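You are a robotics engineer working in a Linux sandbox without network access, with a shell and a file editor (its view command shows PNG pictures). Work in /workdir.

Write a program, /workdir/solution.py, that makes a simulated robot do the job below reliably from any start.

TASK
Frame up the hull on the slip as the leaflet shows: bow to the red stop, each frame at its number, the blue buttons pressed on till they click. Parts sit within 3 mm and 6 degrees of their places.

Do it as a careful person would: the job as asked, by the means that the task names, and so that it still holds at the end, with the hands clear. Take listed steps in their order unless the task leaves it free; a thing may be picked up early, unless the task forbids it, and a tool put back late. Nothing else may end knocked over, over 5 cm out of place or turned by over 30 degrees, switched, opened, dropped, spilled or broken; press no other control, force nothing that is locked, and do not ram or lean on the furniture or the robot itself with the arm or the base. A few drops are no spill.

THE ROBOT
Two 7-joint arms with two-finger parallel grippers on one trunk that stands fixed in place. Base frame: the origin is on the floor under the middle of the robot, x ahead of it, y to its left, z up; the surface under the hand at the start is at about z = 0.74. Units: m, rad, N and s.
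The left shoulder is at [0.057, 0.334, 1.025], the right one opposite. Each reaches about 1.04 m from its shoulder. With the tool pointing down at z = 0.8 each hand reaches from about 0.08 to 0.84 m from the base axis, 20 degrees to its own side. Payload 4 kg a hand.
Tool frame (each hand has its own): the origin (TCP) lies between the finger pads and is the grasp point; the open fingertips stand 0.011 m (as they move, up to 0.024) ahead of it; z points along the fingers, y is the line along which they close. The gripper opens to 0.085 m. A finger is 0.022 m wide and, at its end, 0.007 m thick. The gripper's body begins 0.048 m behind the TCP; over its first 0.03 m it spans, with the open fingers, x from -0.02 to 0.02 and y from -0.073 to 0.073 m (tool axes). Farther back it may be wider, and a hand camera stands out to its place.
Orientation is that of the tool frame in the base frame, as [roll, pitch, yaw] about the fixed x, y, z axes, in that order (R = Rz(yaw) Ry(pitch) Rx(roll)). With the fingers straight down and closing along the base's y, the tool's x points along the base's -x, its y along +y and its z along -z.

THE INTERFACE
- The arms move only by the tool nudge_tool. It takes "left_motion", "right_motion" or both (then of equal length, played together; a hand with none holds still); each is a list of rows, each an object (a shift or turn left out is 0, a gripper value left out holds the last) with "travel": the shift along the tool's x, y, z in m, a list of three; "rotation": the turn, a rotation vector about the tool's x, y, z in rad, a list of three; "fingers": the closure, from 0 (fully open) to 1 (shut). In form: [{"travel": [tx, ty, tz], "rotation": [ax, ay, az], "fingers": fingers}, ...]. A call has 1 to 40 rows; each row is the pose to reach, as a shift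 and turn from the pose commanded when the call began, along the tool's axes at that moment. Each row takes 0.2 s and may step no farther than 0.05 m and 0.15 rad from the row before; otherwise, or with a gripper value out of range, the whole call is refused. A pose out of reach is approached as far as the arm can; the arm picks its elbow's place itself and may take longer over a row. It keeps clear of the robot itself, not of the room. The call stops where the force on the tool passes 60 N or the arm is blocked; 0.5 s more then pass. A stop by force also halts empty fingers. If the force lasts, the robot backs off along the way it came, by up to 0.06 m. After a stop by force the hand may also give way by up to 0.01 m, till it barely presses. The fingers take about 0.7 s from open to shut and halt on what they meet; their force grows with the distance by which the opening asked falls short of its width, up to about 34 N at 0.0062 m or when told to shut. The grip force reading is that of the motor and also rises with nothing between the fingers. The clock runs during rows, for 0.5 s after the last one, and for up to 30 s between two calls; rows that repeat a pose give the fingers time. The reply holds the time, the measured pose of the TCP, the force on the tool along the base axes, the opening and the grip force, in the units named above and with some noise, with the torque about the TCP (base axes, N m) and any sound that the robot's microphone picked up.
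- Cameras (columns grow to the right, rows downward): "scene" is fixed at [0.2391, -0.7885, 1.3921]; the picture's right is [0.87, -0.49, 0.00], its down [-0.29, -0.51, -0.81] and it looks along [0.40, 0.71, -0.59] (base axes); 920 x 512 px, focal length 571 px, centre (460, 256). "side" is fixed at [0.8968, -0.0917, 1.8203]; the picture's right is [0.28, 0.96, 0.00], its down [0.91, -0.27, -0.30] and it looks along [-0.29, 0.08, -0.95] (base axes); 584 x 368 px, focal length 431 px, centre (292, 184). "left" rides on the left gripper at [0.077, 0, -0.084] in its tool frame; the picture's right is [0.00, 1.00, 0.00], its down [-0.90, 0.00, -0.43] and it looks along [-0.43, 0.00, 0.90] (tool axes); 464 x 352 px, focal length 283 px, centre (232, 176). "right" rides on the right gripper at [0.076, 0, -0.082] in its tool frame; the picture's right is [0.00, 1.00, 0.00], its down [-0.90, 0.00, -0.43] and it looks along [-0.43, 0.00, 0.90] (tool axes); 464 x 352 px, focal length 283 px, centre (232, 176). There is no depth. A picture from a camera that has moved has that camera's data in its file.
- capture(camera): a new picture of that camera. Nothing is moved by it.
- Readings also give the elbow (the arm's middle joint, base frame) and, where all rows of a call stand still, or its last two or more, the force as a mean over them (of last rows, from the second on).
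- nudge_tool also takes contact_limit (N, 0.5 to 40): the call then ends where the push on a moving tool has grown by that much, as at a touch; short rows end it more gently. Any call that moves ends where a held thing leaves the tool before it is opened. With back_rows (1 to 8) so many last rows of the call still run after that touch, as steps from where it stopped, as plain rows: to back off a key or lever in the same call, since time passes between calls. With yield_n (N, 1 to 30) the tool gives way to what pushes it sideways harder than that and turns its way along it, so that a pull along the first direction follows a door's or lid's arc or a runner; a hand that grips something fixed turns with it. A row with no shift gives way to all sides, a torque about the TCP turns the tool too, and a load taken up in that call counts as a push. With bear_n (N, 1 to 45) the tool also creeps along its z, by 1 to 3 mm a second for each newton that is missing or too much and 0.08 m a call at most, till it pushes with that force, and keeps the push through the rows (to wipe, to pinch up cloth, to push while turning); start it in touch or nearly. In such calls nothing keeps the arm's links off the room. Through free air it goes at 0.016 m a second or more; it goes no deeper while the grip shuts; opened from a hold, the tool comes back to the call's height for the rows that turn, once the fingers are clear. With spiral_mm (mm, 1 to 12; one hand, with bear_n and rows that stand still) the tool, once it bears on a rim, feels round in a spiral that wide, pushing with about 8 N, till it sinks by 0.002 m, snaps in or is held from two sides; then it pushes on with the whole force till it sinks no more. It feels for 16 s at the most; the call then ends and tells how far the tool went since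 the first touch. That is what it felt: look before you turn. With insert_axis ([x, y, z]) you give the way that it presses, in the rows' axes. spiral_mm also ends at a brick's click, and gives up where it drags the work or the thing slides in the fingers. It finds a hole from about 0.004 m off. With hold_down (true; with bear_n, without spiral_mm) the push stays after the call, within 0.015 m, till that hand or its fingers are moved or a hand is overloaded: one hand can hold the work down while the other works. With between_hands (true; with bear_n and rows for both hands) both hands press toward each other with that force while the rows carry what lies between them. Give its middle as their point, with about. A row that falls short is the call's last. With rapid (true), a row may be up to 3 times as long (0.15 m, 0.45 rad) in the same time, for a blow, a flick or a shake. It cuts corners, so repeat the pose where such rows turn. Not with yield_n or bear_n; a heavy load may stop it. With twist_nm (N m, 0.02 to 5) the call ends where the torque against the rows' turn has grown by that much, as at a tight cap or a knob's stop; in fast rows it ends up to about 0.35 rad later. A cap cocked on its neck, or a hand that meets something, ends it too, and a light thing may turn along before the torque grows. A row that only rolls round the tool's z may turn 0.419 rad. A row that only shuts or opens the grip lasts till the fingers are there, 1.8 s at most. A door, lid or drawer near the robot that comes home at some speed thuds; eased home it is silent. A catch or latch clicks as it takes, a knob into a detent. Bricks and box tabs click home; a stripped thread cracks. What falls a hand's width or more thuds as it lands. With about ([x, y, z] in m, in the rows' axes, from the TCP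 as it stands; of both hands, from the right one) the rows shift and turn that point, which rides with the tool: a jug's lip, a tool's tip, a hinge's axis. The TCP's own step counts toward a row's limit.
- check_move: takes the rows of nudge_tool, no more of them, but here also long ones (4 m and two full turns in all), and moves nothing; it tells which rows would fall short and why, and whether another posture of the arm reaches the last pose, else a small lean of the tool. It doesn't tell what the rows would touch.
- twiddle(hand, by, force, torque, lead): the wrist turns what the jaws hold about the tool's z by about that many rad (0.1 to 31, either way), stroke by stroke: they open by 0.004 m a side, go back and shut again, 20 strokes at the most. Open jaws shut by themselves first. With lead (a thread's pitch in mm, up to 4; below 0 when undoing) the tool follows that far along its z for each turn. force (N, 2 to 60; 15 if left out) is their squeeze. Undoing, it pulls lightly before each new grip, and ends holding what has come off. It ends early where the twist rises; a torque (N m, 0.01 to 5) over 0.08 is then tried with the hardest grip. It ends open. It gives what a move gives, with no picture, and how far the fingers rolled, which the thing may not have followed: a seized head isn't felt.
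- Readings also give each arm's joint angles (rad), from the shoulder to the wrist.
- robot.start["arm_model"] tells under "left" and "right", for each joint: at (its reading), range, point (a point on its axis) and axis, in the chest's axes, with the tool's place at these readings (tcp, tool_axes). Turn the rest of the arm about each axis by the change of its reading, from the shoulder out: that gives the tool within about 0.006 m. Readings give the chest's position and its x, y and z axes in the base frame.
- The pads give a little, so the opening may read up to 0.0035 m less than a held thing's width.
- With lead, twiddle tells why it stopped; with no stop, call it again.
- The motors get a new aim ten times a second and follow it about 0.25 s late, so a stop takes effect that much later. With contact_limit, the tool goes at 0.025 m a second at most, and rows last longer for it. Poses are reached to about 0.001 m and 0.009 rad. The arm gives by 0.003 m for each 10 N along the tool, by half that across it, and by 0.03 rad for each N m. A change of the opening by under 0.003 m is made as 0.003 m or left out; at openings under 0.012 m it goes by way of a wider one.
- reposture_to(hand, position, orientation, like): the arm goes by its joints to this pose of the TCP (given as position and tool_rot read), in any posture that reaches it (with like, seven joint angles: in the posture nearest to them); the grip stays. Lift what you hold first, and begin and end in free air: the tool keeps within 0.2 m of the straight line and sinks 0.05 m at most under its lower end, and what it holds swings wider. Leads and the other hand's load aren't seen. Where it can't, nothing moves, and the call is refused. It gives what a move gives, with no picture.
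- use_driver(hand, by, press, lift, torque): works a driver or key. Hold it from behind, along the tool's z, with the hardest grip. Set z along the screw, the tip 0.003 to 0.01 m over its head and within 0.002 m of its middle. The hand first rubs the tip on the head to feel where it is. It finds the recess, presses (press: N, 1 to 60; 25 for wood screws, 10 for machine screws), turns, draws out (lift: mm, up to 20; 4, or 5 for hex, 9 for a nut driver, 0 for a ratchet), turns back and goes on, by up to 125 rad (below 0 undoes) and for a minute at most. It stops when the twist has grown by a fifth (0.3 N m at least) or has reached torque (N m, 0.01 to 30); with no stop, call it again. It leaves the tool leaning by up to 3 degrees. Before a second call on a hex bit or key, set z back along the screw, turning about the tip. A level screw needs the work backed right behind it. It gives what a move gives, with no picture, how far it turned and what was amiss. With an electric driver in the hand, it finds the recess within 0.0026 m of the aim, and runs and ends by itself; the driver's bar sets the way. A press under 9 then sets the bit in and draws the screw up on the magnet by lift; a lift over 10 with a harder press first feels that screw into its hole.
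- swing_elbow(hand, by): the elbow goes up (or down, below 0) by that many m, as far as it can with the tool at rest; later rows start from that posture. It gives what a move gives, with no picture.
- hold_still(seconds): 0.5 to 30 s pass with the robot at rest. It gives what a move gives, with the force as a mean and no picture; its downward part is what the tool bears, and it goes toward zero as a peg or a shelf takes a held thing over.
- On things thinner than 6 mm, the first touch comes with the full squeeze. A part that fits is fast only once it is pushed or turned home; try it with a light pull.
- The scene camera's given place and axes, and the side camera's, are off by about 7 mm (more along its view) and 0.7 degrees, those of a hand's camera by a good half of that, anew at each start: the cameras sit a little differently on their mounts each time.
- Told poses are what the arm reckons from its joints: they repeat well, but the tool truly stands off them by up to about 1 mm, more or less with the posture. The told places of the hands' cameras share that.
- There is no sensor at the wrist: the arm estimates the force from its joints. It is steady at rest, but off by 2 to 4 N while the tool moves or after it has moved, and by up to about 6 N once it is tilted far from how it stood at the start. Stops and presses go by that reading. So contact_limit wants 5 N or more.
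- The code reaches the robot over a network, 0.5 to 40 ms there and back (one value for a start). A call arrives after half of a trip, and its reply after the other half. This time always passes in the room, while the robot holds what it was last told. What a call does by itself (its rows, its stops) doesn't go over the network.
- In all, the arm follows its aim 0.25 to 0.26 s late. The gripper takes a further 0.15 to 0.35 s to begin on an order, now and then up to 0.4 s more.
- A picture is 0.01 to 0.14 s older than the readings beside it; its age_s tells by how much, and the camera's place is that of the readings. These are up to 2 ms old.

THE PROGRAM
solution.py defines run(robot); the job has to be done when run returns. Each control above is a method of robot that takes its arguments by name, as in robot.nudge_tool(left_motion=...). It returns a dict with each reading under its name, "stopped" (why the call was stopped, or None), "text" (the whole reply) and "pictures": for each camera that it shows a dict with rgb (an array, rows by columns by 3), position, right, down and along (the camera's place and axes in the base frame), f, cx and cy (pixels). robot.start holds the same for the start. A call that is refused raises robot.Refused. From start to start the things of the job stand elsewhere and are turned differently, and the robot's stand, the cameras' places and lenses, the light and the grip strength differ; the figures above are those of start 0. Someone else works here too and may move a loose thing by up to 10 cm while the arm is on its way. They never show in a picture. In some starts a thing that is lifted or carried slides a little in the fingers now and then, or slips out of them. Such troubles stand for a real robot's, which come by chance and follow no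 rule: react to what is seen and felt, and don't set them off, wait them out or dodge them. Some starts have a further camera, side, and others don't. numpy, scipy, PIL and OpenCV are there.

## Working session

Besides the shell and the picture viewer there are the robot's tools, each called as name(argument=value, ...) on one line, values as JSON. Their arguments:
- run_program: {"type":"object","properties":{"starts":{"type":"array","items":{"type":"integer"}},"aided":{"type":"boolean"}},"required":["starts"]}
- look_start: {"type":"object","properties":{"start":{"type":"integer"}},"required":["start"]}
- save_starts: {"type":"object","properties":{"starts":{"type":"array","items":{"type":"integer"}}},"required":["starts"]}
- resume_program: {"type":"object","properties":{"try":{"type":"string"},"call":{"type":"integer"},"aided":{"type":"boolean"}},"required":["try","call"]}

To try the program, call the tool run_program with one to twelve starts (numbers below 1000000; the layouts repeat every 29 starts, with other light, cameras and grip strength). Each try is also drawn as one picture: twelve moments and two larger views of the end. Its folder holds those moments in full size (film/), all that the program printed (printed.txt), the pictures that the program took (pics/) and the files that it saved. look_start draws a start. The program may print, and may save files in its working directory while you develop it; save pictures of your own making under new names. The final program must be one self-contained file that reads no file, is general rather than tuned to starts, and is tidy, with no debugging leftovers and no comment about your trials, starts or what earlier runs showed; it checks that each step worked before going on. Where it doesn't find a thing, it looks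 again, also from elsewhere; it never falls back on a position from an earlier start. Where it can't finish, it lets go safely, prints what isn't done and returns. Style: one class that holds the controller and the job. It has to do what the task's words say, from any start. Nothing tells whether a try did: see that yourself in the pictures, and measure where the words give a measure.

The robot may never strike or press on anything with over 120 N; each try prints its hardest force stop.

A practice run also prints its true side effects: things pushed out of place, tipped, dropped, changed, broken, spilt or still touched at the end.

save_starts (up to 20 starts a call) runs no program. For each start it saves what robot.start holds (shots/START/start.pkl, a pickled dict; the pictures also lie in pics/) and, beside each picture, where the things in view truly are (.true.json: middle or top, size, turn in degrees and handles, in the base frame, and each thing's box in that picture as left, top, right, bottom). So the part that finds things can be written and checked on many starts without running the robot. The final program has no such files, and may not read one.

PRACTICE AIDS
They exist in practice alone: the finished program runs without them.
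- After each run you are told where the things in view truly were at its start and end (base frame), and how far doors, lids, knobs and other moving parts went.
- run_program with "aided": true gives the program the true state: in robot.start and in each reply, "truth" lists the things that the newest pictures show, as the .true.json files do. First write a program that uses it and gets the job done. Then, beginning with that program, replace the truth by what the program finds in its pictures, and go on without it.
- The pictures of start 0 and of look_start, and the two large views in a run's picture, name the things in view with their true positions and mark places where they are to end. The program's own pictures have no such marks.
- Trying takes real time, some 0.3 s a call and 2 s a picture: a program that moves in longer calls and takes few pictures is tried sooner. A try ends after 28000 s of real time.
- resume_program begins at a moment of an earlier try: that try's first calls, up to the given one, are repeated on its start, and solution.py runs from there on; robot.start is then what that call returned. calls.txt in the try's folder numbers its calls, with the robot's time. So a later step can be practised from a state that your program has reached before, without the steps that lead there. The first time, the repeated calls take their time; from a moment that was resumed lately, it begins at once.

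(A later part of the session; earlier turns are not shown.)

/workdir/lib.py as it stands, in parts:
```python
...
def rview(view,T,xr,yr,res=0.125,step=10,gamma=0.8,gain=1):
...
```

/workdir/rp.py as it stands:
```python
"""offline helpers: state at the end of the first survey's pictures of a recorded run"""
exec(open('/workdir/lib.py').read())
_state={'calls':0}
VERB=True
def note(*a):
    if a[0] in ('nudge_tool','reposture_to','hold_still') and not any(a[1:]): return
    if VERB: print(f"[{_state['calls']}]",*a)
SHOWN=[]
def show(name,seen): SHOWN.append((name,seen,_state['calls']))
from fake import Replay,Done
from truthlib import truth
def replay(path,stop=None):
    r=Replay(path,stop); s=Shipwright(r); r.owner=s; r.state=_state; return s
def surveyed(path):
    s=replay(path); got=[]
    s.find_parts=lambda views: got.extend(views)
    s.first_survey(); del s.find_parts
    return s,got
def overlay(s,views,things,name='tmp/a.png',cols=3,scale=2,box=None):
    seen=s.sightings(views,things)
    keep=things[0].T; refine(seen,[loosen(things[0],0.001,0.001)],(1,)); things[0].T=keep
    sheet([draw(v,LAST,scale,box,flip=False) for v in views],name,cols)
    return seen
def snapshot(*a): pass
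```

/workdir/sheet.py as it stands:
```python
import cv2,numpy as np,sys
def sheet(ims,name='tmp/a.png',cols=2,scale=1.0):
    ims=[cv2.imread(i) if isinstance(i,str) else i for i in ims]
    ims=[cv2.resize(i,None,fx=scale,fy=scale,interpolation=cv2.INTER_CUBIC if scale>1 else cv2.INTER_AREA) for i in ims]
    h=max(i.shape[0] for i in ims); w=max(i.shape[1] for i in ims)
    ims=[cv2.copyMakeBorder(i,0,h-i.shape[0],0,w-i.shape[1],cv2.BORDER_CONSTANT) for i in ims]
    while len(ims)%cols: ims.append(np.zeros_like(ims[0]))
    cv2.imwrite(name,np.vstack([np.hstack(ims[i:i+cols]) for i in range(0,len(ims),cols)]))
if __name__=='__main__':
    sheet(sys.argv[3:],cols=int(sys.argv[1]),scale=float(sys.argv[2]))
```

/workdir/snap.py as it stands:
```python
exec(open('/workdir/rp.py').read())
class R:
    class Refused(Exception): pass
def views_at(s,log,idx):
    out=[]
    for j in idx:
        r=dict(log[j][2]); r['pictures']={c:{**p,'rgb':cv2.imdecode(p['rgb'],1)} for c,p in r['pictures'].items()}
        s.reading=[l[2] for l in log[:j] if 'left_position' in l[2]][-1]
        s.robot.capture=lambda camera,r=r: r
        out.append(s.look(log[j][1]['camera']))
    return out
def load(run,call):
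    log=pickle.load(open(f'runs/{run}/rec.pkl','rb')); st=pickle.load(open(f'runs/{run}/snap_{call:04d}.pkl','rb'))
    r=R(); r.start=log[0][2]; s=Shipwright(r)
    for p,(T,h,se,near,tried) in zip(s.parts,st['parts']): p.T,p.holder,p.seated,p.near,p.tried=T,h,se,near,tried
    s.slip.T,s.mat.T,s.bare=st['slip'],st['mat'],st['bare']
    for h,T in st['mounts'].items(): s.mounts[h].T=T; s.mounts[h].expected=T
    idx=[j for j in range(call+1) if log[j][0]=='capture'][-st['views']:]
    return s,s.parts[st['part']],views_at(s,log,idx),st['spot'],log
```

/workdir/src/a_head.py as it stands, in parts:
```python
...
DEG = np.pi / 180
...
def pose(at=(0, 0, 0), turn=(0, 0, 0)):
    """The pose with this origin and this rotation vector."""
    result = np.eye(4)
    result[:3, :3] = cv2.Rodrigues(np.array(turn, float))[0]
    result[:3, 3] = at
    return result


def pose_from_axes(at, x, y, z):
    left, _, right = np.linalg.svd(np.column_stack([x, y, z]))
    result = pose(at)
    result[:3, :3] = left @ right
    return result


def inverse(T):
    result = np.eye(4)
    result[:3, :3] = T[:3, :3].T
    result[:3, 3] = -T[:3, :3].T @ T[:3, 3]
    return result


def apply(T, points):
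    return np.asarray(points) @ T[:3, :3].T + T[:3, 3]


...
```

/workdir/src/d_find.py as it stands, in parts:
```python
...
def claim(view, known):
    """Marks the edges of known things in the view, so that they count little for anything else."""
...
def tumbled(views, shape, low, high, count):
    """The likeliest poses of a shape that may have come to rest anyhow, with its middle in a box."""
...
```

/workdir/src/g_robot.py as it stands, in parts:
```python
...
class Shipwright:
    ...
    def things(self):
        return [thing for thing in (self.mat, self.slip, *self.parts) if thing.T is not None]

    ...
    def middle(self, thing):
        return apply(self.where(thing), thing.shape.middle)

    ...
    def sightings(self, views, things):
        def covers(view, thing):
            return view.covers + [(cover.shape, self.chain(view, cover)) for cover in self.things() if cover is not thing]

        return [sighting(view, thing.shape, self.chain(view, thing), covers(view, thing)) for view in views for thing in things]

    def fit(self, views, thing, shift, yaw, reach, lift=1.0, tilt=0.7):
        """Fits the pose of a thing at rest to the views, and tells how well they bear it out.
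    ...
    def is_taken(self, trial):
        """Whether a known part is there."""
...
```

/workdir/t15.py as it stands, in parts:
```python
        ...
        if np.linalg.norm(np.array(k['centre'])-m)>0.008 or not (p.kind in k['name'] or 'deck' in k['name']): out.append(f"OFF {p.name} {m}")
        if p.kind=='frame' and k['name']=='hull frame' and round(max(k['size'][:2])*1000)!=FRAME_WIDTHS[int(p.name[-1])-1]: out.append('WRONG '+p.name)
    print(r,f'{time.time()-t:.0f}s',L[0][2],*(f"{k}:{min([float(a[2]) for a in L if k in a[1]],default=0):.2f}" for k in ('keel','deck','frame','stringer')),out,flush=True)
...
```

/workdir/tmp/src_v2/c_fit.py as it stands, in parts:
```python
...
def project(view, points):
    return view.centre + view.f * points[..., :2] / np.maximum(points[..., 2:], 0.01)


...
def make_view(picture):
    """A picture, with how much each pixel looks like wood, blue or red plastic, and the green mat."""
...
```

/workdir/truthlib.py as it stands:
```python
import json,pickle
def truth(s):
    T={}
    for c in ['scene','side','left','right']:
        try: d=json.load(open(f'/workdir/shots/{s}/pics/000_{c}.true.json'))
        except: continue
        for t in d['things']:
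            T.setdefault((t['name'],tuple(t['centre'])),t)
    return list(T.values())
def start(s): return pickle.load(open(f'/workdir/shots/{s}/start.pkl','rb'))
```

View /workdir/tmp/a.png

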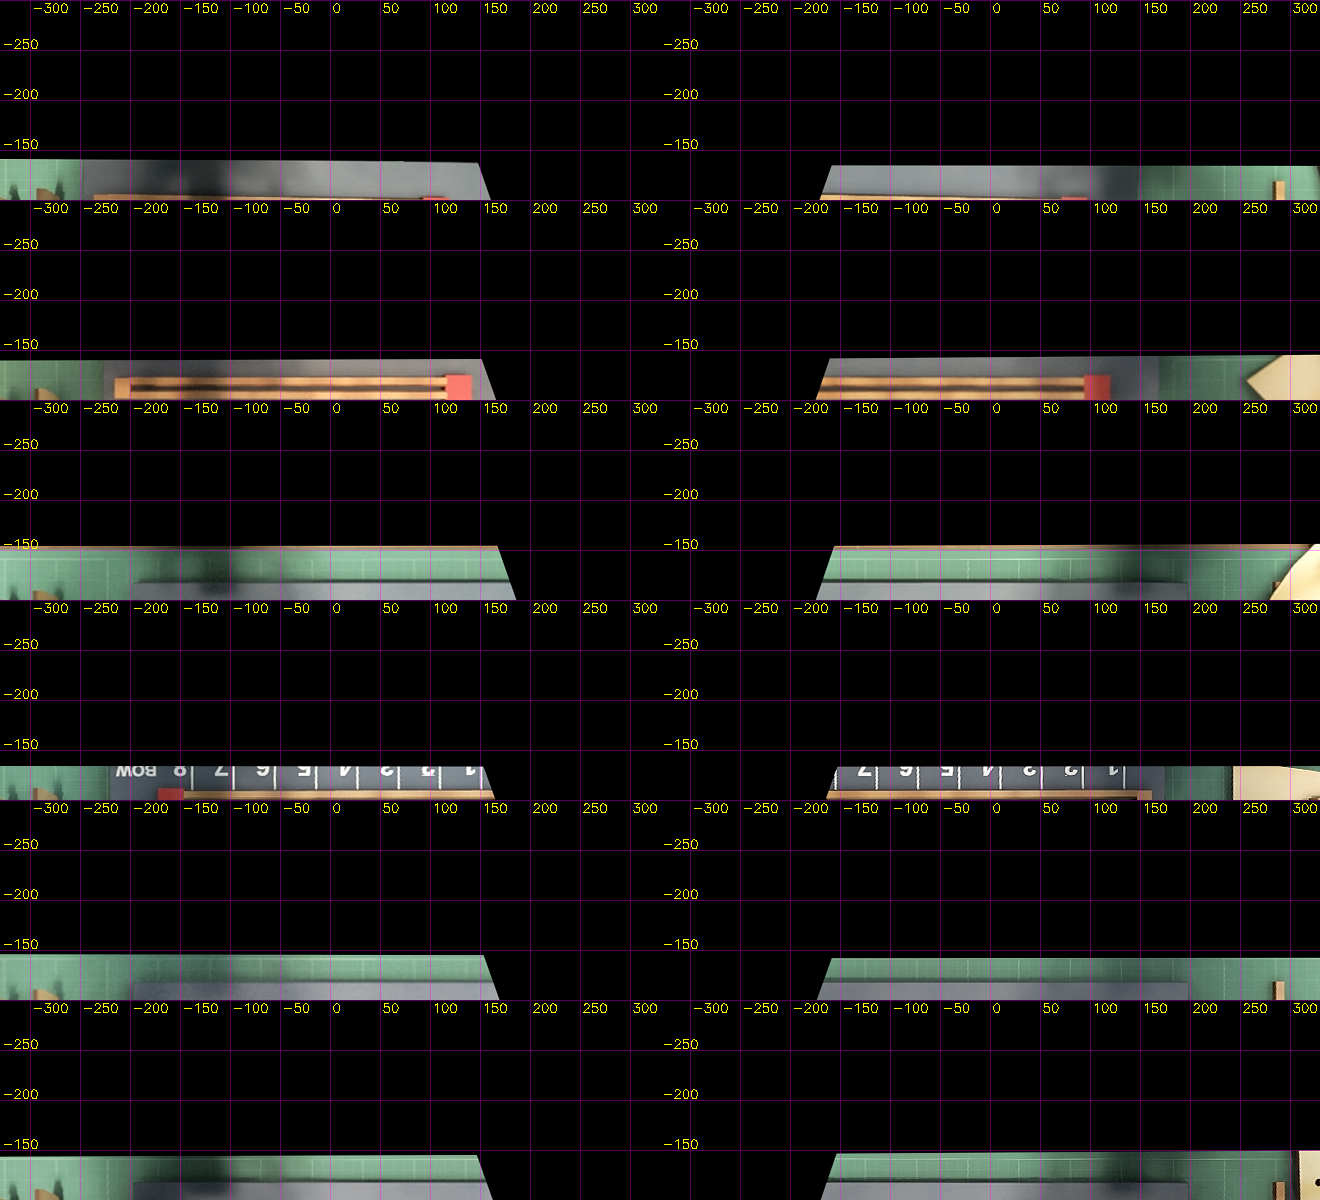

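```bash
cd /workdir && cat > t18.py <<'EOF'
exec(open('snap.py').read())
from truthlib import start
ims=[]
for n in range(29):
    st=start(n); tr=truth(n); fr=np.array([t['centre'] for t in tr if t['name']=='hull frame'])
    mat=np.array([np.median(fr[:,0][fr[:,0]<np.mean(fr[:,0])])+0.062, np.sort(fr[:,1])[3:5].mean()-0.3275,0.74])
    if 'side' not in st['pictures']: continue
    v=make_view(st['pictures']['side'])
    T=inverse(v.told)@pose(mat)@pose_from_axes((0,0,0),-Y,-X,-Z)
    im=rview(v,T,(-300,300),(-400,-100),res=1.35,step=100); cv2.putText(im,str(n),(200,215),0,0.7,(0,0,255),2); ims.append(im)
print(len(ims)); sheet(ims[:15],'tmp/a.png',3)
EOF
OMP_NUM_THREADS=1 python t18.py; grep "observe hull" runs/019_start203/printed.txt | awk '{gsub(/\[ +/,"["); print}' | grep -E "slip \[-?([3-9]|[1-9][0-9])\.|slip \[[^ ]+ +-?([3-9]|[1-9][0-9])\." | head; grep -n "slip" runs/019_start203/printed.txt | grep -v observe | head -5
```

```text
29
[960] observe hull 0.72 slip [0.4 -15.2  -0.1  17.9] keel [-0.4  0.2 68. ]
1:[20] slip [ 0.07  0.76 -0.12 -0.16 -0.02  0.   -0.08  0.04  0.1   0.73 -0.13 -0.12 -0.1   0.05 -0.06 -0.12 -0.19 -0.27 -0.35 -0.36 -0.31  0.05 -0.19 -0.23] [0.75 0.71 0.06 0.12]
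```

View /workdir/tmp/a.png

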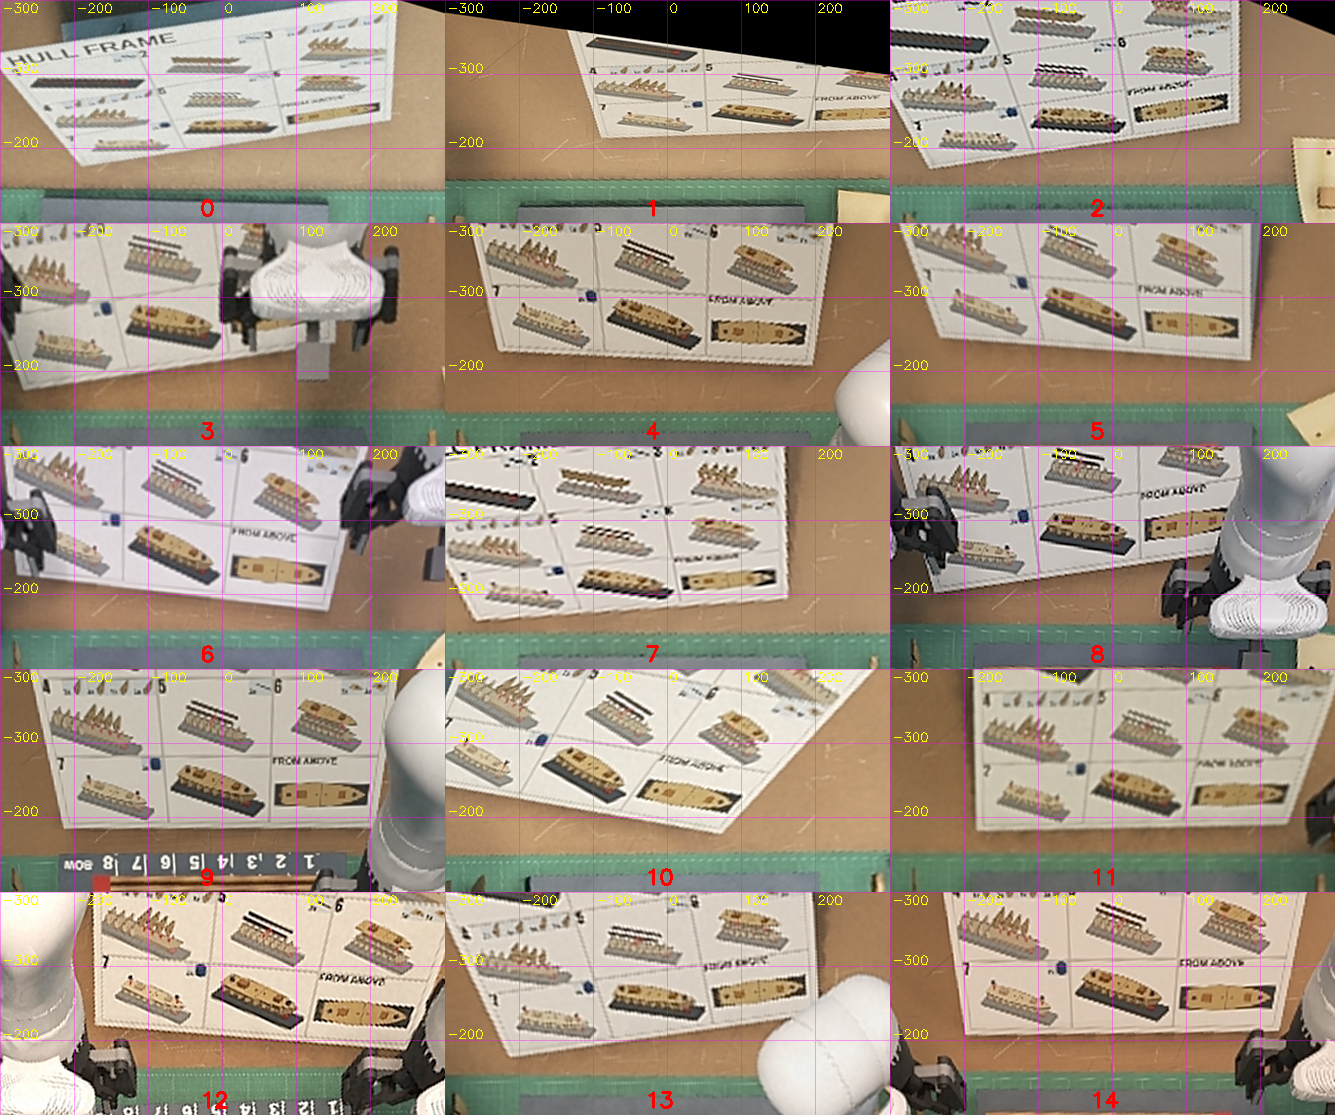

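```bash
cd /workdir && cat > t19.py <<'EOF'
exec(open('snap.py').read())
s,part,views,spot,log=load('019_start192',174); print(spot)
from truthlib import start
ims=[(255*(v.rgb[...,::-1]/255)**0.8).astype('u1') for v in views[:6:2]]
s,part,views,spot,log=load('019_start192',911)
ims+=[(255*(v.rgb[...,::-1]/255)**0.8).astype('u1') for v in views[:3]]
s,part,views,spot,log=load('019_start203',323)
ims+=[(255*(v.rgb[...,::-1]/255)**0.8).astype('u1') for v in views[:3]]
sheet(ims,'tmp/a.png',3)
EOF
OMP_NUM_THREADS=1 python t19.py; python sheet.py 2 0.75 shots/0/pics/000_scene.png shots/4/pics/000_scene.png shots/10/pics/000_scene.png shots/13/pics/000_scene.png && cp tmp/a.png tmp/b.png && OMP_NUM_THREADS=1 python t19.py
```

```text
[0.474 0.216 0.768]
[0.474 0.216 0.768]
```

View /workdir/tmp/a.png

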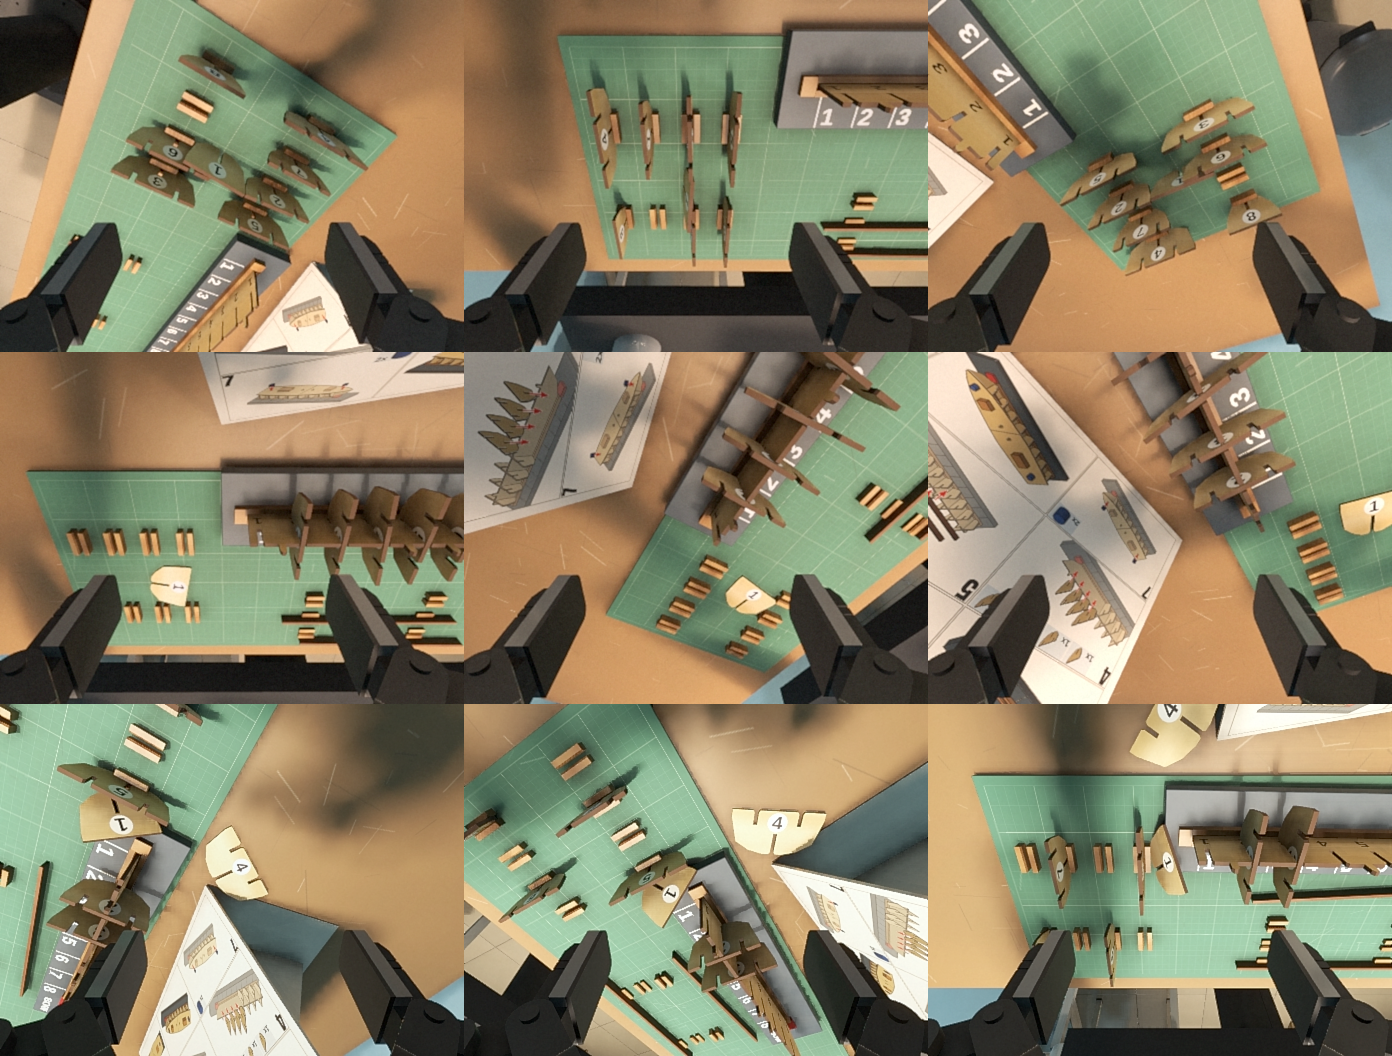

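View /workdir/tmp/b.png

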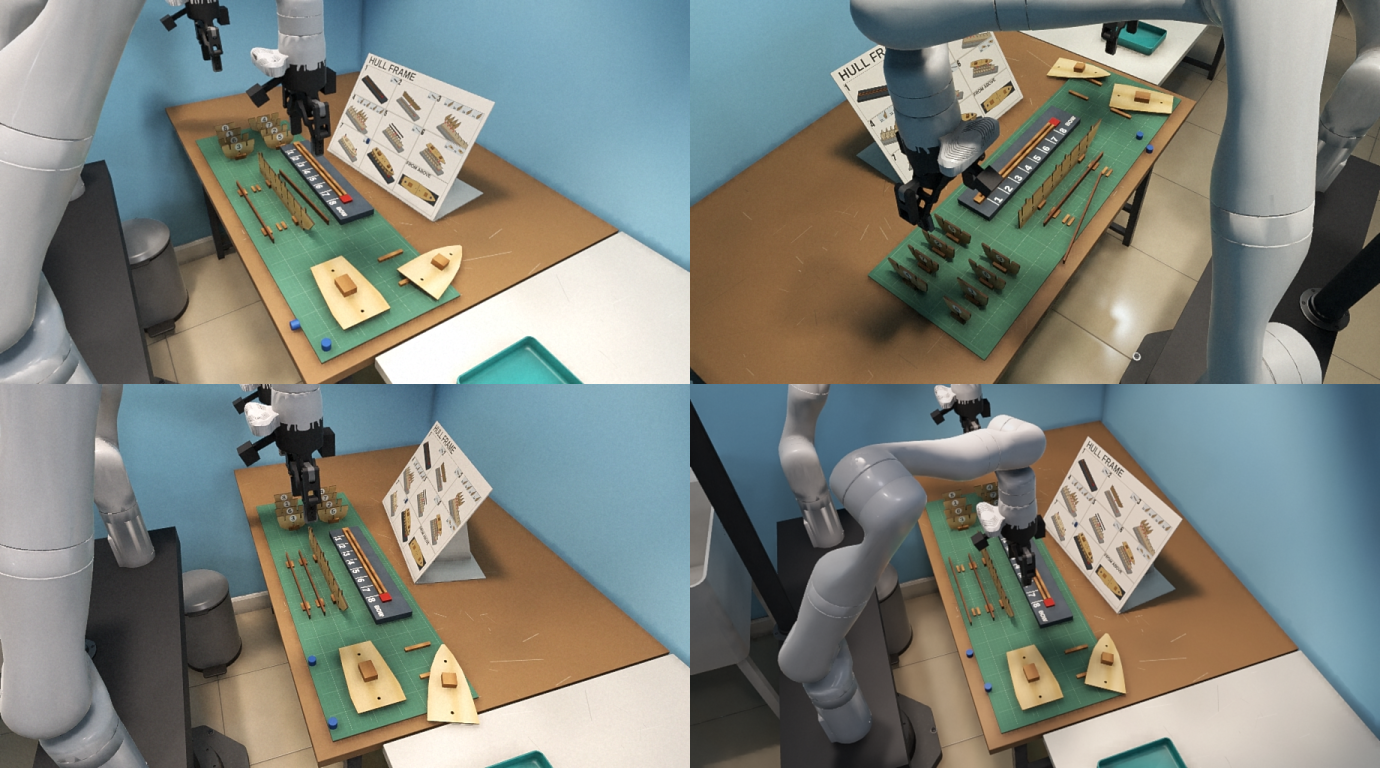

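```bash
cd /workdir && cat > t20.py <<'EOF'
exec(open('snap.py').read())
from truthlib import start
from scipy.optimize import least_squares
data={0:[(369,54),(495,103),(432,220),(328,160)],10:[(436,421-384),(492,487-384),(413,583-384),(382,499-384)],13:[(1087-690,436-384),(1182-690,515-384),(1118-690,614-384),(1050-690,512-384)]}
for n,px in data.items():
    v=make_view(start(n)['pictures']['scene']); px=np.array(px)/0.75
    def res(p):
        x,y,yaw,w,h,lean=p; T=pose((x,y,0.743),yaw*Z)@pose(turn=lean*Y)
        P=apply(T,[[0,w/2,h],[0,-w/2,h],[0,-w/2,0],[0,w/2,0]])
        return (project(v,apply(inverse(v.told),P))-px).ravel()
    r=least_squares(res,[0.75,0,0,0.42,0.3,0.5]); print(n,r.x,r.x[5]/DEG,np.abs(r.fun).max())
s,part,views,spot,log=load('019_start192',174)
for v in views: claim(v,s.sightings([v],s.things()))
low, high = spot + (-0.13, -0.13, -0.03), spot + (0.13, 0.13, 0.11)
for T in tumbled(views,part.shape,low,high,24):
    tr=Record(shape=part.shape,T=T,holder=None); m=s.middle(tr); s.fit(views,tr,3,3,12,3,5); sh=s.fit(views,tr,1,1,5,1,2); print(m,T[2,:3],f'{sh:.2f}',s.is_taken(tr))
EOF
OMP_NUM_THREADS=1 python t20.py
```

```text
0 [ 0.757 -0.027  0.214  0.388  0.304  0.55 ] 31.528314461752938 3.3690242143929368
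10 [ 0.808  0.222 -0.207  0.444  0.305  0.532] 30.493928350878782 1.1330137317031514
13 [ 0.738 -0.026  0.107  0.428  0.292  0.455] 26.042191252834332 5.920691588860663
[0.404 0.306 0.778] [0. 0. 1.] 0.06 False
[0.4   0.306 0.778] [-0.972 -0.011 -0.235] 0.46 False
[0.4   0.306 0.774] [-1.     0.005  0.014] 0.42 False
[0.404 0.306 0.782] [ 0.896 -0.021 -0.443] 0.42 False
[0.408 0.306 0.778] [0.43  0.    0.903] 0.14 False
[0.4  0.31 0.77] [ 0.22  -0.     0.975] -0.09 False
[0.4   0.302 0.778] [ 0.776  0.169 -0.607] 0.21 False
[0.412 0.298 0.782] [ 0.972  0.222 -0.079] -0.03 False
[0.408 0.306 0.79 ] [ 0.896 -0.375 -0.238] -0.00 False
[0.408 0.302 0.77 ] [-0.972  0.074  0.223] 0.34 False
[0.396 0.302 0.79 ] [ 1.    -0.013 -0.008] 0.06 False
[0.404 0.306 0.778] [-0.618 -0.038 -0.785] -0.19 False
[0.4   0.306 0.782] [-0.776  0.169 -0.607] 0.25 False
[0.404 0.306 0.778] [-0.22  -0.047 -0.974] -0.20 False
[0.4   0.302 0.778] [-0.43  -0.199  0.881] -0.04 False
[0.412 0.31  0.79 ] [-0.896 -0.43  -0.108] -0.01 False
[0.408 0.306 0.774] [-1.    -0.012  0.01 ] 0.38 False
[0.4   0.306 0.782] [-0.618  0.     0.786] 0.06 False
[0.4   0.306 0.774] [-0.776  0.     0.63 ] -0.08 False
[0.392 0.306 0.778] [0.972 0.074 0.223] 0.25 False
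[0.408 0.306 0.77 ] [0.776 0.    0.63 ] 0.11 False
[0.416 0.222 0.77 ] [ 0.22  -0.047 -0.974] 0.42 True
[0.412 0.306 0.794] [ 0.776 -0.226 -0.588] 0.18 False
[0.404 0.282 0.782] [ 0.618 -0.762 -0.192] 0.02 False
```

```bash
cd /workdir; ls; wc -l src/*; cat build.sh; cat src/a_head.py src/b_shapes.py
```

```text
ba.py
btn.py
build.sh
cal.py
cal8.pkl
cal8.py
data.py
dev_tail.py
explib.py
fake.py
lg.sh
lib.py
meas.py
pics
plan_all.py
rec.py
resid.py
rp.py
rpics.py
runs
sheet.py
shots
snap.py
solution.py
src
start0
strip.py
t1.py
t10.py
t11.py
t12.py
t13.py
t14.py
t15.py
t16.py
t17.py
t18.py
t19.py
t2.py
t20.py
t21.py
t3.py
t4.py
t5.py
t6.py
t7.py
t8.py
t9.py
tmp
truthlib.py
    83 src/a_head.py
   262 src/b_shapes.py
   215 src/c_fit.py
   231 src/d_find.py
    67 src/e_kin.py
   113 src/f_plan.py
  1067 src/g_robot.py
  2038 total
#!/bin/bash
# build.sh [final | drop probability]
cd /workdir
if [ "$1" = final ]; then cat src/[a-y]_*.py | grep -v '# DEV' > solution.py; else cat src/[a-y]_*.py dev_tail.py | sed "s/^DROPS = 0/DROPS = ${1:-0}/" > solution.py; fi
python -c "import ast;ast.parse(open('solution.py').read())" && wc -l solution.py
"""Frames up a model hull on its slip: keel, eight frames, two stringers, two decks, two buttons.

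Every part is known by its shape. The shapes are fitted to the edges in the hand cameras'
pictures before a part is taken, while it is held and after it is let go.

Lengths are in metres, but outlines are written in millimetres. A pose is a 4 x 4 matrix.
The hull's axes: x to the bow, z up, the origin on the slip's board at station 5.
"""
import itertools
from functools import lru_cache
from types import SimpleNamespace as Record

import cv2
import numpy as np
from scipy.ndimage import gaussian_filter1d, maximum_filter
from scipy.spatial.transform import Rotation

MM = 0.001
DEG = np.pi / 180
X, Y, Z = np.eye(3)
HANDS = ("left", "right")


# ---------------------------------------------------------------- poses

def pose(at=(0, 0, 0), turn=(0, 0, 0)):
    """The pose with this origin and this rotation vector."""
    result = np.eye(4)
    result[:3, :3] = cv2.Rodrigues(np.array(turn, float))[0]
    result[:3, 3] = at
    return result


def pose_from_axes(at, x, y, z):
    left, _, right = np.linalg.svd(np.column_stack([x, y, z]))
    result = pose(at)
    result[:3, :3] = left @ right
    return result


def inverse(T):
    result = np.eye(4)
    result[:3, :3] = T[:3, :3].T
    result[:3, 3] = -T[:3, :3].T @ T[:3, 3]
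    return result


def apply(T, points):
    return np.asarray(points) @ T[:3, :3].T + T[:3, 3]


def turn_of(T):
    return Rotation.from_matrix(T[:3, :3]).as_rotvec()


def turned(by, about):
    """The pose that turns things by this rotation vector about that point."""
    return pose(about, by) @ pose(-np.asarray(about))


def offset(start, end):
    """Shift and rotation vector from one pose to another, in the first one's axes."""
    step = inverse(start) @ end
    return np.r_[step[:3, 3], turn_of(step)]


def raised(T, height):
    return pose(height * Z) @ T


def levelled(T):
    """The pose turned by as little as makes its z upright, or point straight down."""
    axis = np.cross(T[:3, 2], Z) * np.sign(T[2, 2])
    return turned(unit(axis) * np.arcsin(np.linalg.norm(axis)), T[:3, 3]) @ T


def heading(vector):
    return np.arctan2(vector[1], vector[0])


def unit(vectors):
    return vectors / (np.linalg.norm(vectors, axis=-1, keepdims=True) + 1e-12)


# ---------------------------------------------------------------- shapes

STATIONS = [-152 + 38 * k for k in range(8)]
PEGS = [-133, -19, 19, 133]
FRAME_WIDTHS = [72, 84, 92, 100, 96, 88, 78, 62]
STOP = np.array([133, 0, 8]) * MM
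NOTCH = 24
KEEL_TOP = 62
FRAME_HEIGHT = 50
STRINGER_HEIGHT = 16
PLY = 4
BOARD = 20
MAT_THICKNESS = 8
MAT_HALF = np.array([150, 430])
HATCH_TOP = 19
BUTTON_RADIUS = 8.3
BUTTON_HEIGHT = 15
WOOD, BLUE, RED, ANY = range(4)
COLOURS = {"ply": WOOD, "oak": WOOD, "blue": BLUE, "red": RED}
SHADES = {"white": 1, "black": -1}
PLANES = {"xy": np.eye(4), "xz": pose(turn=90 * DEG * X), "yz": pose(turn=np.ones(3) * 120 * DEG / 3 ** 0.5)}


def prism(outline, low, high, plane="xy", stuff=None, round_=False):
    """An outline drawn out from low to high. One of no height is a print; one of no stuff shows no edges."""
    outline = np.array(outline, float) * MM
    after = np.roll(outline, -1, axis=0)
    if np.sum(outline[:, 0] * after[:, 1] - outline[:, 1] * after[:, 0]) < 0:
        outline = outline[::-1]
    corners = np.array([[*corner, level * MM] for level in (low, high) for corner in outline])
    return Record(outline=outline, low=low * MM, high=high * MM, axes=PLANES[plane], stuff=stuff,
                  round=round_, corners=apply(PLANES[plane], corners))


def rectangle(x0, x1, y0, y1):
    return [(x0, y0), (x1, y0), (x1, y1), (x0, y1)]


def circle(x, y, radius, corners=20):
    angles = np.linspace(0, 2 * np.pi, corners, endpoint=False)
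    return np.c_[x + radius * np.cos(angles), y + radius * np.sin(angles)]


def mirrored(half, axis):
    """A whole outline from its half; the coordinate with that index changes sign."""
    other = np.array(half, float)[::-1]
    other[:, axis] *= -1
    return np.vstack([half, other])


def slot(at, mouth, bottom, width, flare=1.5):
    """A slot with a flared mouth, for an outline that runs toward greater x."""
    neck = mouth + np.sign(bottom - mouth) * 3
    half = [(-width / 2 - flare, mouth), (-width / 2, neck), (-width / 2, bottom)]
    return list(mirrored(half, 0) + (at, 0))


def prism_edges(solid, spacing):
    """For each edge: points on it, its tangent, the normals of its two faces, and whether it shows only as a rim."""
    start = np.c_[solid.outline, np.zeros(len(solid.outline))]
    along = np.roll(start, -1, axis=0) - start
    outward = unit(np.cross(along, Z))
    edges = []
    for i in range(len(start)):
        if solid.high == solid.low:
            edges.append((start[i] + solid.high * Z, along[i], (np.sign(solid.high + 1e-9) * Z, outward[i]), False))
            continue
        edges += [(start[i] + solid.low * Z, along[i], (-Z, outward[i]), False),
                  (start[i] + solid.high * Z, along[i], (Z, outward[i]), False),
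                  (start[i] + solid.low * Z, (solid.high - solid.low) * Z, (outward[i - 1], outward[i]),
                   outward[i - 1] @ outward[i] > 0.8)]
    turn = solid.axes[:3, :3].T
    for begin, span, normals, rim_only in edges:
        count = max(1, int(np.linalg.norm(span) / spacing))
        if np.linalg.norm(span) > 1.9 * MM or solid.round:
            points = begin + np.outer((np.arange(count) + 0.5) / count, span)
            yield points @ turn, unit(span) @ turn, np.array(normals) @ turn, rim_only


def make_shape(solids, prints=(), spacing=2.5 * MM, twins=()):
    """A body of prisms with prints on it, and points along all that shows as an edge.
    Twins are the turns about its middle that leave it as it was."""
    edges = [(*edge, solid.stuff, COLOURS.get(solid.stuff, ANY), SHADES[solid.stuff] if solid.high == solid.low else 0)
             for solid in (*solids, *prints) if solid.stuff for edge in prism_edges(solid, spacing)]
    counts = [len(edge[0]) for edge in edges]
    corners = np.vstack([solid.corners for solid in solids])
    wire = np.vstack([corners, *(edge[0] for solid in solids for edge in prism_edges(solid, 4 * MM))])
    shape = Record(solids=solids, corners=corners, wire=wire, middle=(corners.min(0) + corners.max(0)) / 2,
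                   points=np.vstack([edge[0] for edge in edges]), edge=np.repeat(np.arange(len(edges)), counts))
    shape.radius = np.linalg.norm(corners - shape.middle, axis=1).max()
    shape.emphasis = np.ones(len(shape.points))
    shape.twins = [turned(turn, shape.middle) for turn in (0 * Z, *twins)]
    shape.tangents, shape.normals, shape.rim_only, shape.stuff, shape.colour, shape.shade = (
        np.repeat(np.array([edge[column] for edge in edges]), counts, axis=0) for column in range(1, 7))
    return shape


def slip_shape():
    board = prism(rectangle(-190, 190, -44.8, 44.8), -BOARD + 4, 0, stuff="navy")
    rails = [prism(rectangle(-163, 121, side * 3.3, side * 9.5), 0, 10, stuff="oak") for side in (-1, 1)]
    ends = [prism(rectangle(-176.4, -163, -9, 9), 0, 10, stuff="oak"),
            prism(rectangle(121, 144.5, -12, 12), 0, 8.2, stuff="red")]
    lines = [prism(rectangle(x - 1, x + 1, -43.5, -11), 0, 0, stuff="white") for x in STATIONS]
    shape = make_shape([board, *rails, *ends], lines, spacing=4 * MM)
    shape.emphasis[(np.abs(shape.tangents[:, 1]) > 0.5) & (shape.shade == 0) | (shape.colour == RED)] = 2.5
    return shape


def keel_shape():
    marks = {x: slot(x, KEEL_TOP, KEEL_TOP - 25, 4.6) for x in STATIONS}
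    marks.update({x: list(mirrored([(-3, KEEL_TOP), (-3, 71), (-1.4, 75)], 0) + (x, 0)) for x in PEGS})
    top = [corner for x in sorted(marks) for corner in marks[x]]
    outline = [(-162, 0), (-162, KEEL_TOP), *top, (178, KEEL_TOP), (153, 27.5), (120, 10.5), (120, 0)]
    return make_shape([prism(outline, -PLY / 2, PLY / 2, "xz", "ply")])


def frame_shape(number):
    half = FRAME_WIDTHS[number - 1] / 2
    notch = slot(NOTCH, FRAME_HEIGHT, FRAME_HEIGHT - STRINGER_HEIGHT, 5.2) if 1 < number < 8 else []
    bilge = {6: 16, 7: 20, 8: 24}.get(number, 14)
    side = [(half, FRAME_HEIGHT), (half, 44), (0.86 * half, bilge), (0.555 * half, 4 + (bilge - 14) * 0.6), (0.24 * half, 0)]
    outline = mirrored([*notch, *side, *slot(0, 0, 25, 4.7)[:2:-1]], 0)
    labels = [prism(circle(0, 38, 11), level, level, "xz", "white", True) for level in (-PLY / 2, PLY / 2)]
    shape = make_shape([prism(outline, -PLY / 2, PLY / 2, "xz", "ply")], labels, twins=[np.pi * Z])
    shape.emphasis[(np.abs(shape.points[:, 0]) > 0.8 * half * MM) & (np.abs(shape.tangents[:, 0]) < 0.5)] = 3
    return shape


def stringer_shape():
    bar = prism(rectangle(-128, 128, 0, STRINGER_HEIGHT), -PLY / 2, PLY / 2, "xz", "oak")
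    return make_shape([bar], twins=np.pi * np.eye(3))


def deck_shape(half_outline, hatch, holes):
    """A deck, about the middle of its hatch."""
    plate = prism(mirrored(half_outline, 1), 0, PLY, stuff="ply")
    block = prism(rectangle(-hatch / 2, hatch / 2, -14, 14), PLY, HATCH_TOP, stuff="oak")
    return make_shape([plate, block], [prism(circle(x, 0, 3.3, 12), PLY, PLY, stuff="black", round_=True) for x in holes])


def button_shape():
    body = prism(circle(0, 0, BUTTON_RADIUS, 24), 0, BUTTON_HEIGHT, stuff="blue", round_=True)
    return make_shape([body], twins=[angle * DEG * Z for angle in range(30, 360, 30)])


PAD = mirrored([(11, -37.5), (11, -6), (10.2, -3), (8, -0.8), (5, 0)], 0)


def fingertip(gap):
    """How far the fingertips stand ahead of the TCP: they swing forward as they close."""
    return (np.sqrt(57.15 ** 2 - (gap / MM / 2 - 4.9) ** 2) - 33.0) * MM


@lru_cache(maxsize=64)
def gripper_shape(gap):
    """Pads, fingers, links and body, in the tool's axes. Its plain edges are the pads' sharp ones."""
    inner, tip = gap / MM / 2, fingertip(gap) / MM
    pad = PAD + (0, tip)
    elbow = np.array([(62, -66), (67, -79), (68, -90)])
    elbow = [np.interp(inner, (2, 25, 42.5), column) for column in elbow.T]
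    solids = []
    for side in (-1, 1):
        def layer(outline, start, end, stuff=None):
            return prism(outline, *sorted((side * (inner + start), side * (inner + end))), "xz", stuff)
        links = [(inner + 1, tip - 39), (inner + 13, tip - 39), (inner + 28, tip - 45), elbow, (6, -90)]
        solids += [layer(pad, 0, 1.6, "black"), layer(pad, 1.6, 7, "grey"),
                   layer(rectangle(-7.5, 7.5, tip - 40, tip - 6), 7, 13),
                   prism(np.array(links) * (side, 1), -14, 14, "yz")]
    shape = make_shape([*solids, prism(rectangle(-40, 40, -150, -48), -20, 20, "yz")])
    x, y, z = shape.points.T / MM
    shape.plain = np.where(shape.stuff == "grey", x > 10.5, (np.abs(y) < inner + 0.1) & (x < 5) & (z > tip - 37))
    return shape


def wrist_shape():
    """The hand's camera, the wrist and the housing on it, in the tool's axes."""
    return make_shape([prism(rectangle(20, 104, -24, 24), -115, -68, stuff="grey"),
                       prism(circle(0, 0, 50, 8), -360, -110), prism(rectangle(0, 95, -50, 50), -220, -160)])


WRIST = wrist_shape()
BACKDROP = make_shape([prism([(5, 0), (160, 280), (200, 0)], -240, 240, "xz", "white")], spacing=0.1)
MAT = make_shape([prism(rectangle(*np.outer(MAT_HALF, (-1, 1)).flat), -MAT_THICKNESS, 0, stuff="green")], spacing=6 * MM)
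SLIP = slip_shape()
KEEL = keel_shape()
FRAMES = [frame_shape(number) for number in range(1, 9)]
STRINGER = stringer_shape()
AFT_DECK = deck_shape([(-80.5, 36), (-33, 43), (5, 47), (43, 51), (80.5, 49)], 40, (-52, 62))
FORE_DECK = deck_shape([(-83.5, 49), (-46, 45), (-8, 40), (30, 32), (66, 18.5), (91.5, 3)], 26, (-65, 49))
BUTTON = button_shape()


def inside(outline, points):
    start, end = outline, np.roll(outline, -1, axis=0)
    x, y = points[:, :1], points[:, 1:2]
    slope = (end[:, 0] - start[:, 0]) / (end[:, 1] - start[:, 1] + 1e-15)
    crossed = ((start[:, 1] > y) != (end[:, 1] > y)) & (x < start[:, 0] + (y - start[:, 1]) * slope)
    return crossed.sum(1) % 2 == 1


def blocked(shape, T, starts, ends):
    """Which of the straight ways from starts to ends pass through the shape at that pose."""
    hit = np.zeros(len(starts), bool)
    ways = np.broadcast_to(ends - starts, starts.shape)
    to_middle = apply(T, shape.middle) - starts
    nearest = np.clip((to_middle * ways).sum(1) / ((ways ** 2).sum(1) + 1e-15), 0, 1)
    close = np.flatnonzero(np.linalg.norm(to_middle - nearest[:, None] * ways, axis=1) < shape.radius)
    for solid in shape.solids if len(close) else ():
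        local = inverse(T @ solid.axes)
        begin, way = apply(local, starts[close]), ways[close] @ local[:3, :3].T
        way[np.abs(way) < 1e-12] = 1e-12
        low, high = np.r_[solid.outline.min(0), solid.low], np.r_[solid.outline.max(0), solid.high]
        bounds = np.array([(low - begin) / way, (high - begin) / way])
        enter, leave = np.maximum(bounds.min(0).max(1), 0), np.minimum(bounds.max(0).min(1), 1)
        within = enter < leave
        if not within.any():
            continue
        a = (begin + enter[:, None] * way)[within, :2]
        span = ((leave - enter)[:, None] * way)[within, None, :2]
        side = np.roll(solid.outline, -1, axis=0) - solid.outline
        gap = solid.outline - a[:, None]
        area = span[..., 0] * side[:, 1] - span[..., 1] * side[:, 0] + 1e-18
        s = (gap[..., 0] * side[:, 1] - gap[..., 1] * side[:, 0]) / area
        t = (gap[..., 0] * span[..., 1] - gap[..., 1] * span[..., 0]) / area
        crosses = ((s > 0) & (s < 1) & (t > 0) & (t < 1)).any(1)
        hit[close[within]] |= crosses | inside(solid.outline, a + span[:, 0] / 2)
    return hit



def reaches_into(shape, points, margin):
    """Whether any of the points, in the shape's axes, lies in it or within the margin of it."""
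    points = points[(np.abs(points - shape.middle) < shape.corners.max(0) - shape.middle + margin).all(1)]
    for solid in shape.solids if len(points) else ():
        local = points @ solid.axes[:3, :3]
        low, high = np.r_[solid.outline.min(0), solid.low], np.r_[solid.outline.max(0), solid.high]
        flat = local[((local > low - margin) & (local < high + margin)).all(1), :2]
        if len(flat):
            sides, off = np.roll(solid.outline, -1, axis=0) - solid.outline, flat[:, None] - solid.outline
            along = np.clip((off * sides).sum(2) / ((sides ** 2).sum(1) + 1e-15), 0, 1)
            if inside(solid.outline, flat).any() or np.linalg.norm(off - along[..., None] * sides, axis=2).min() < margin:
                return True
    return False


def clash(bodies, others, margin):
    """Whether any of the bodies comes within the margin of any of the others; each is a shape and its pose."""
    for (a, at_a), (b, at_b) in itertools.product(bodies, others):
        if np.linalg.norm(apply(at_a, a.middle) - apply(at_b, b.middle)) < a.radius + b.radius + margin:
            step = inverse(at_b) @ at_a
            if reaches_into(b, apply(step, a.wire), margin) or reaches_into(a, apply(inverse(step), b.wire), margin):
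                return True
    return False


def lowest(bodies):
    return min(apply(T, shape.corners)[:, 2].min() for shape, T in bodies)


def hand_bodies(tool, gap):
    return [(gripper_shape(round(gap * 5, 3) / 5), tool), (WRIST, tool)]
```

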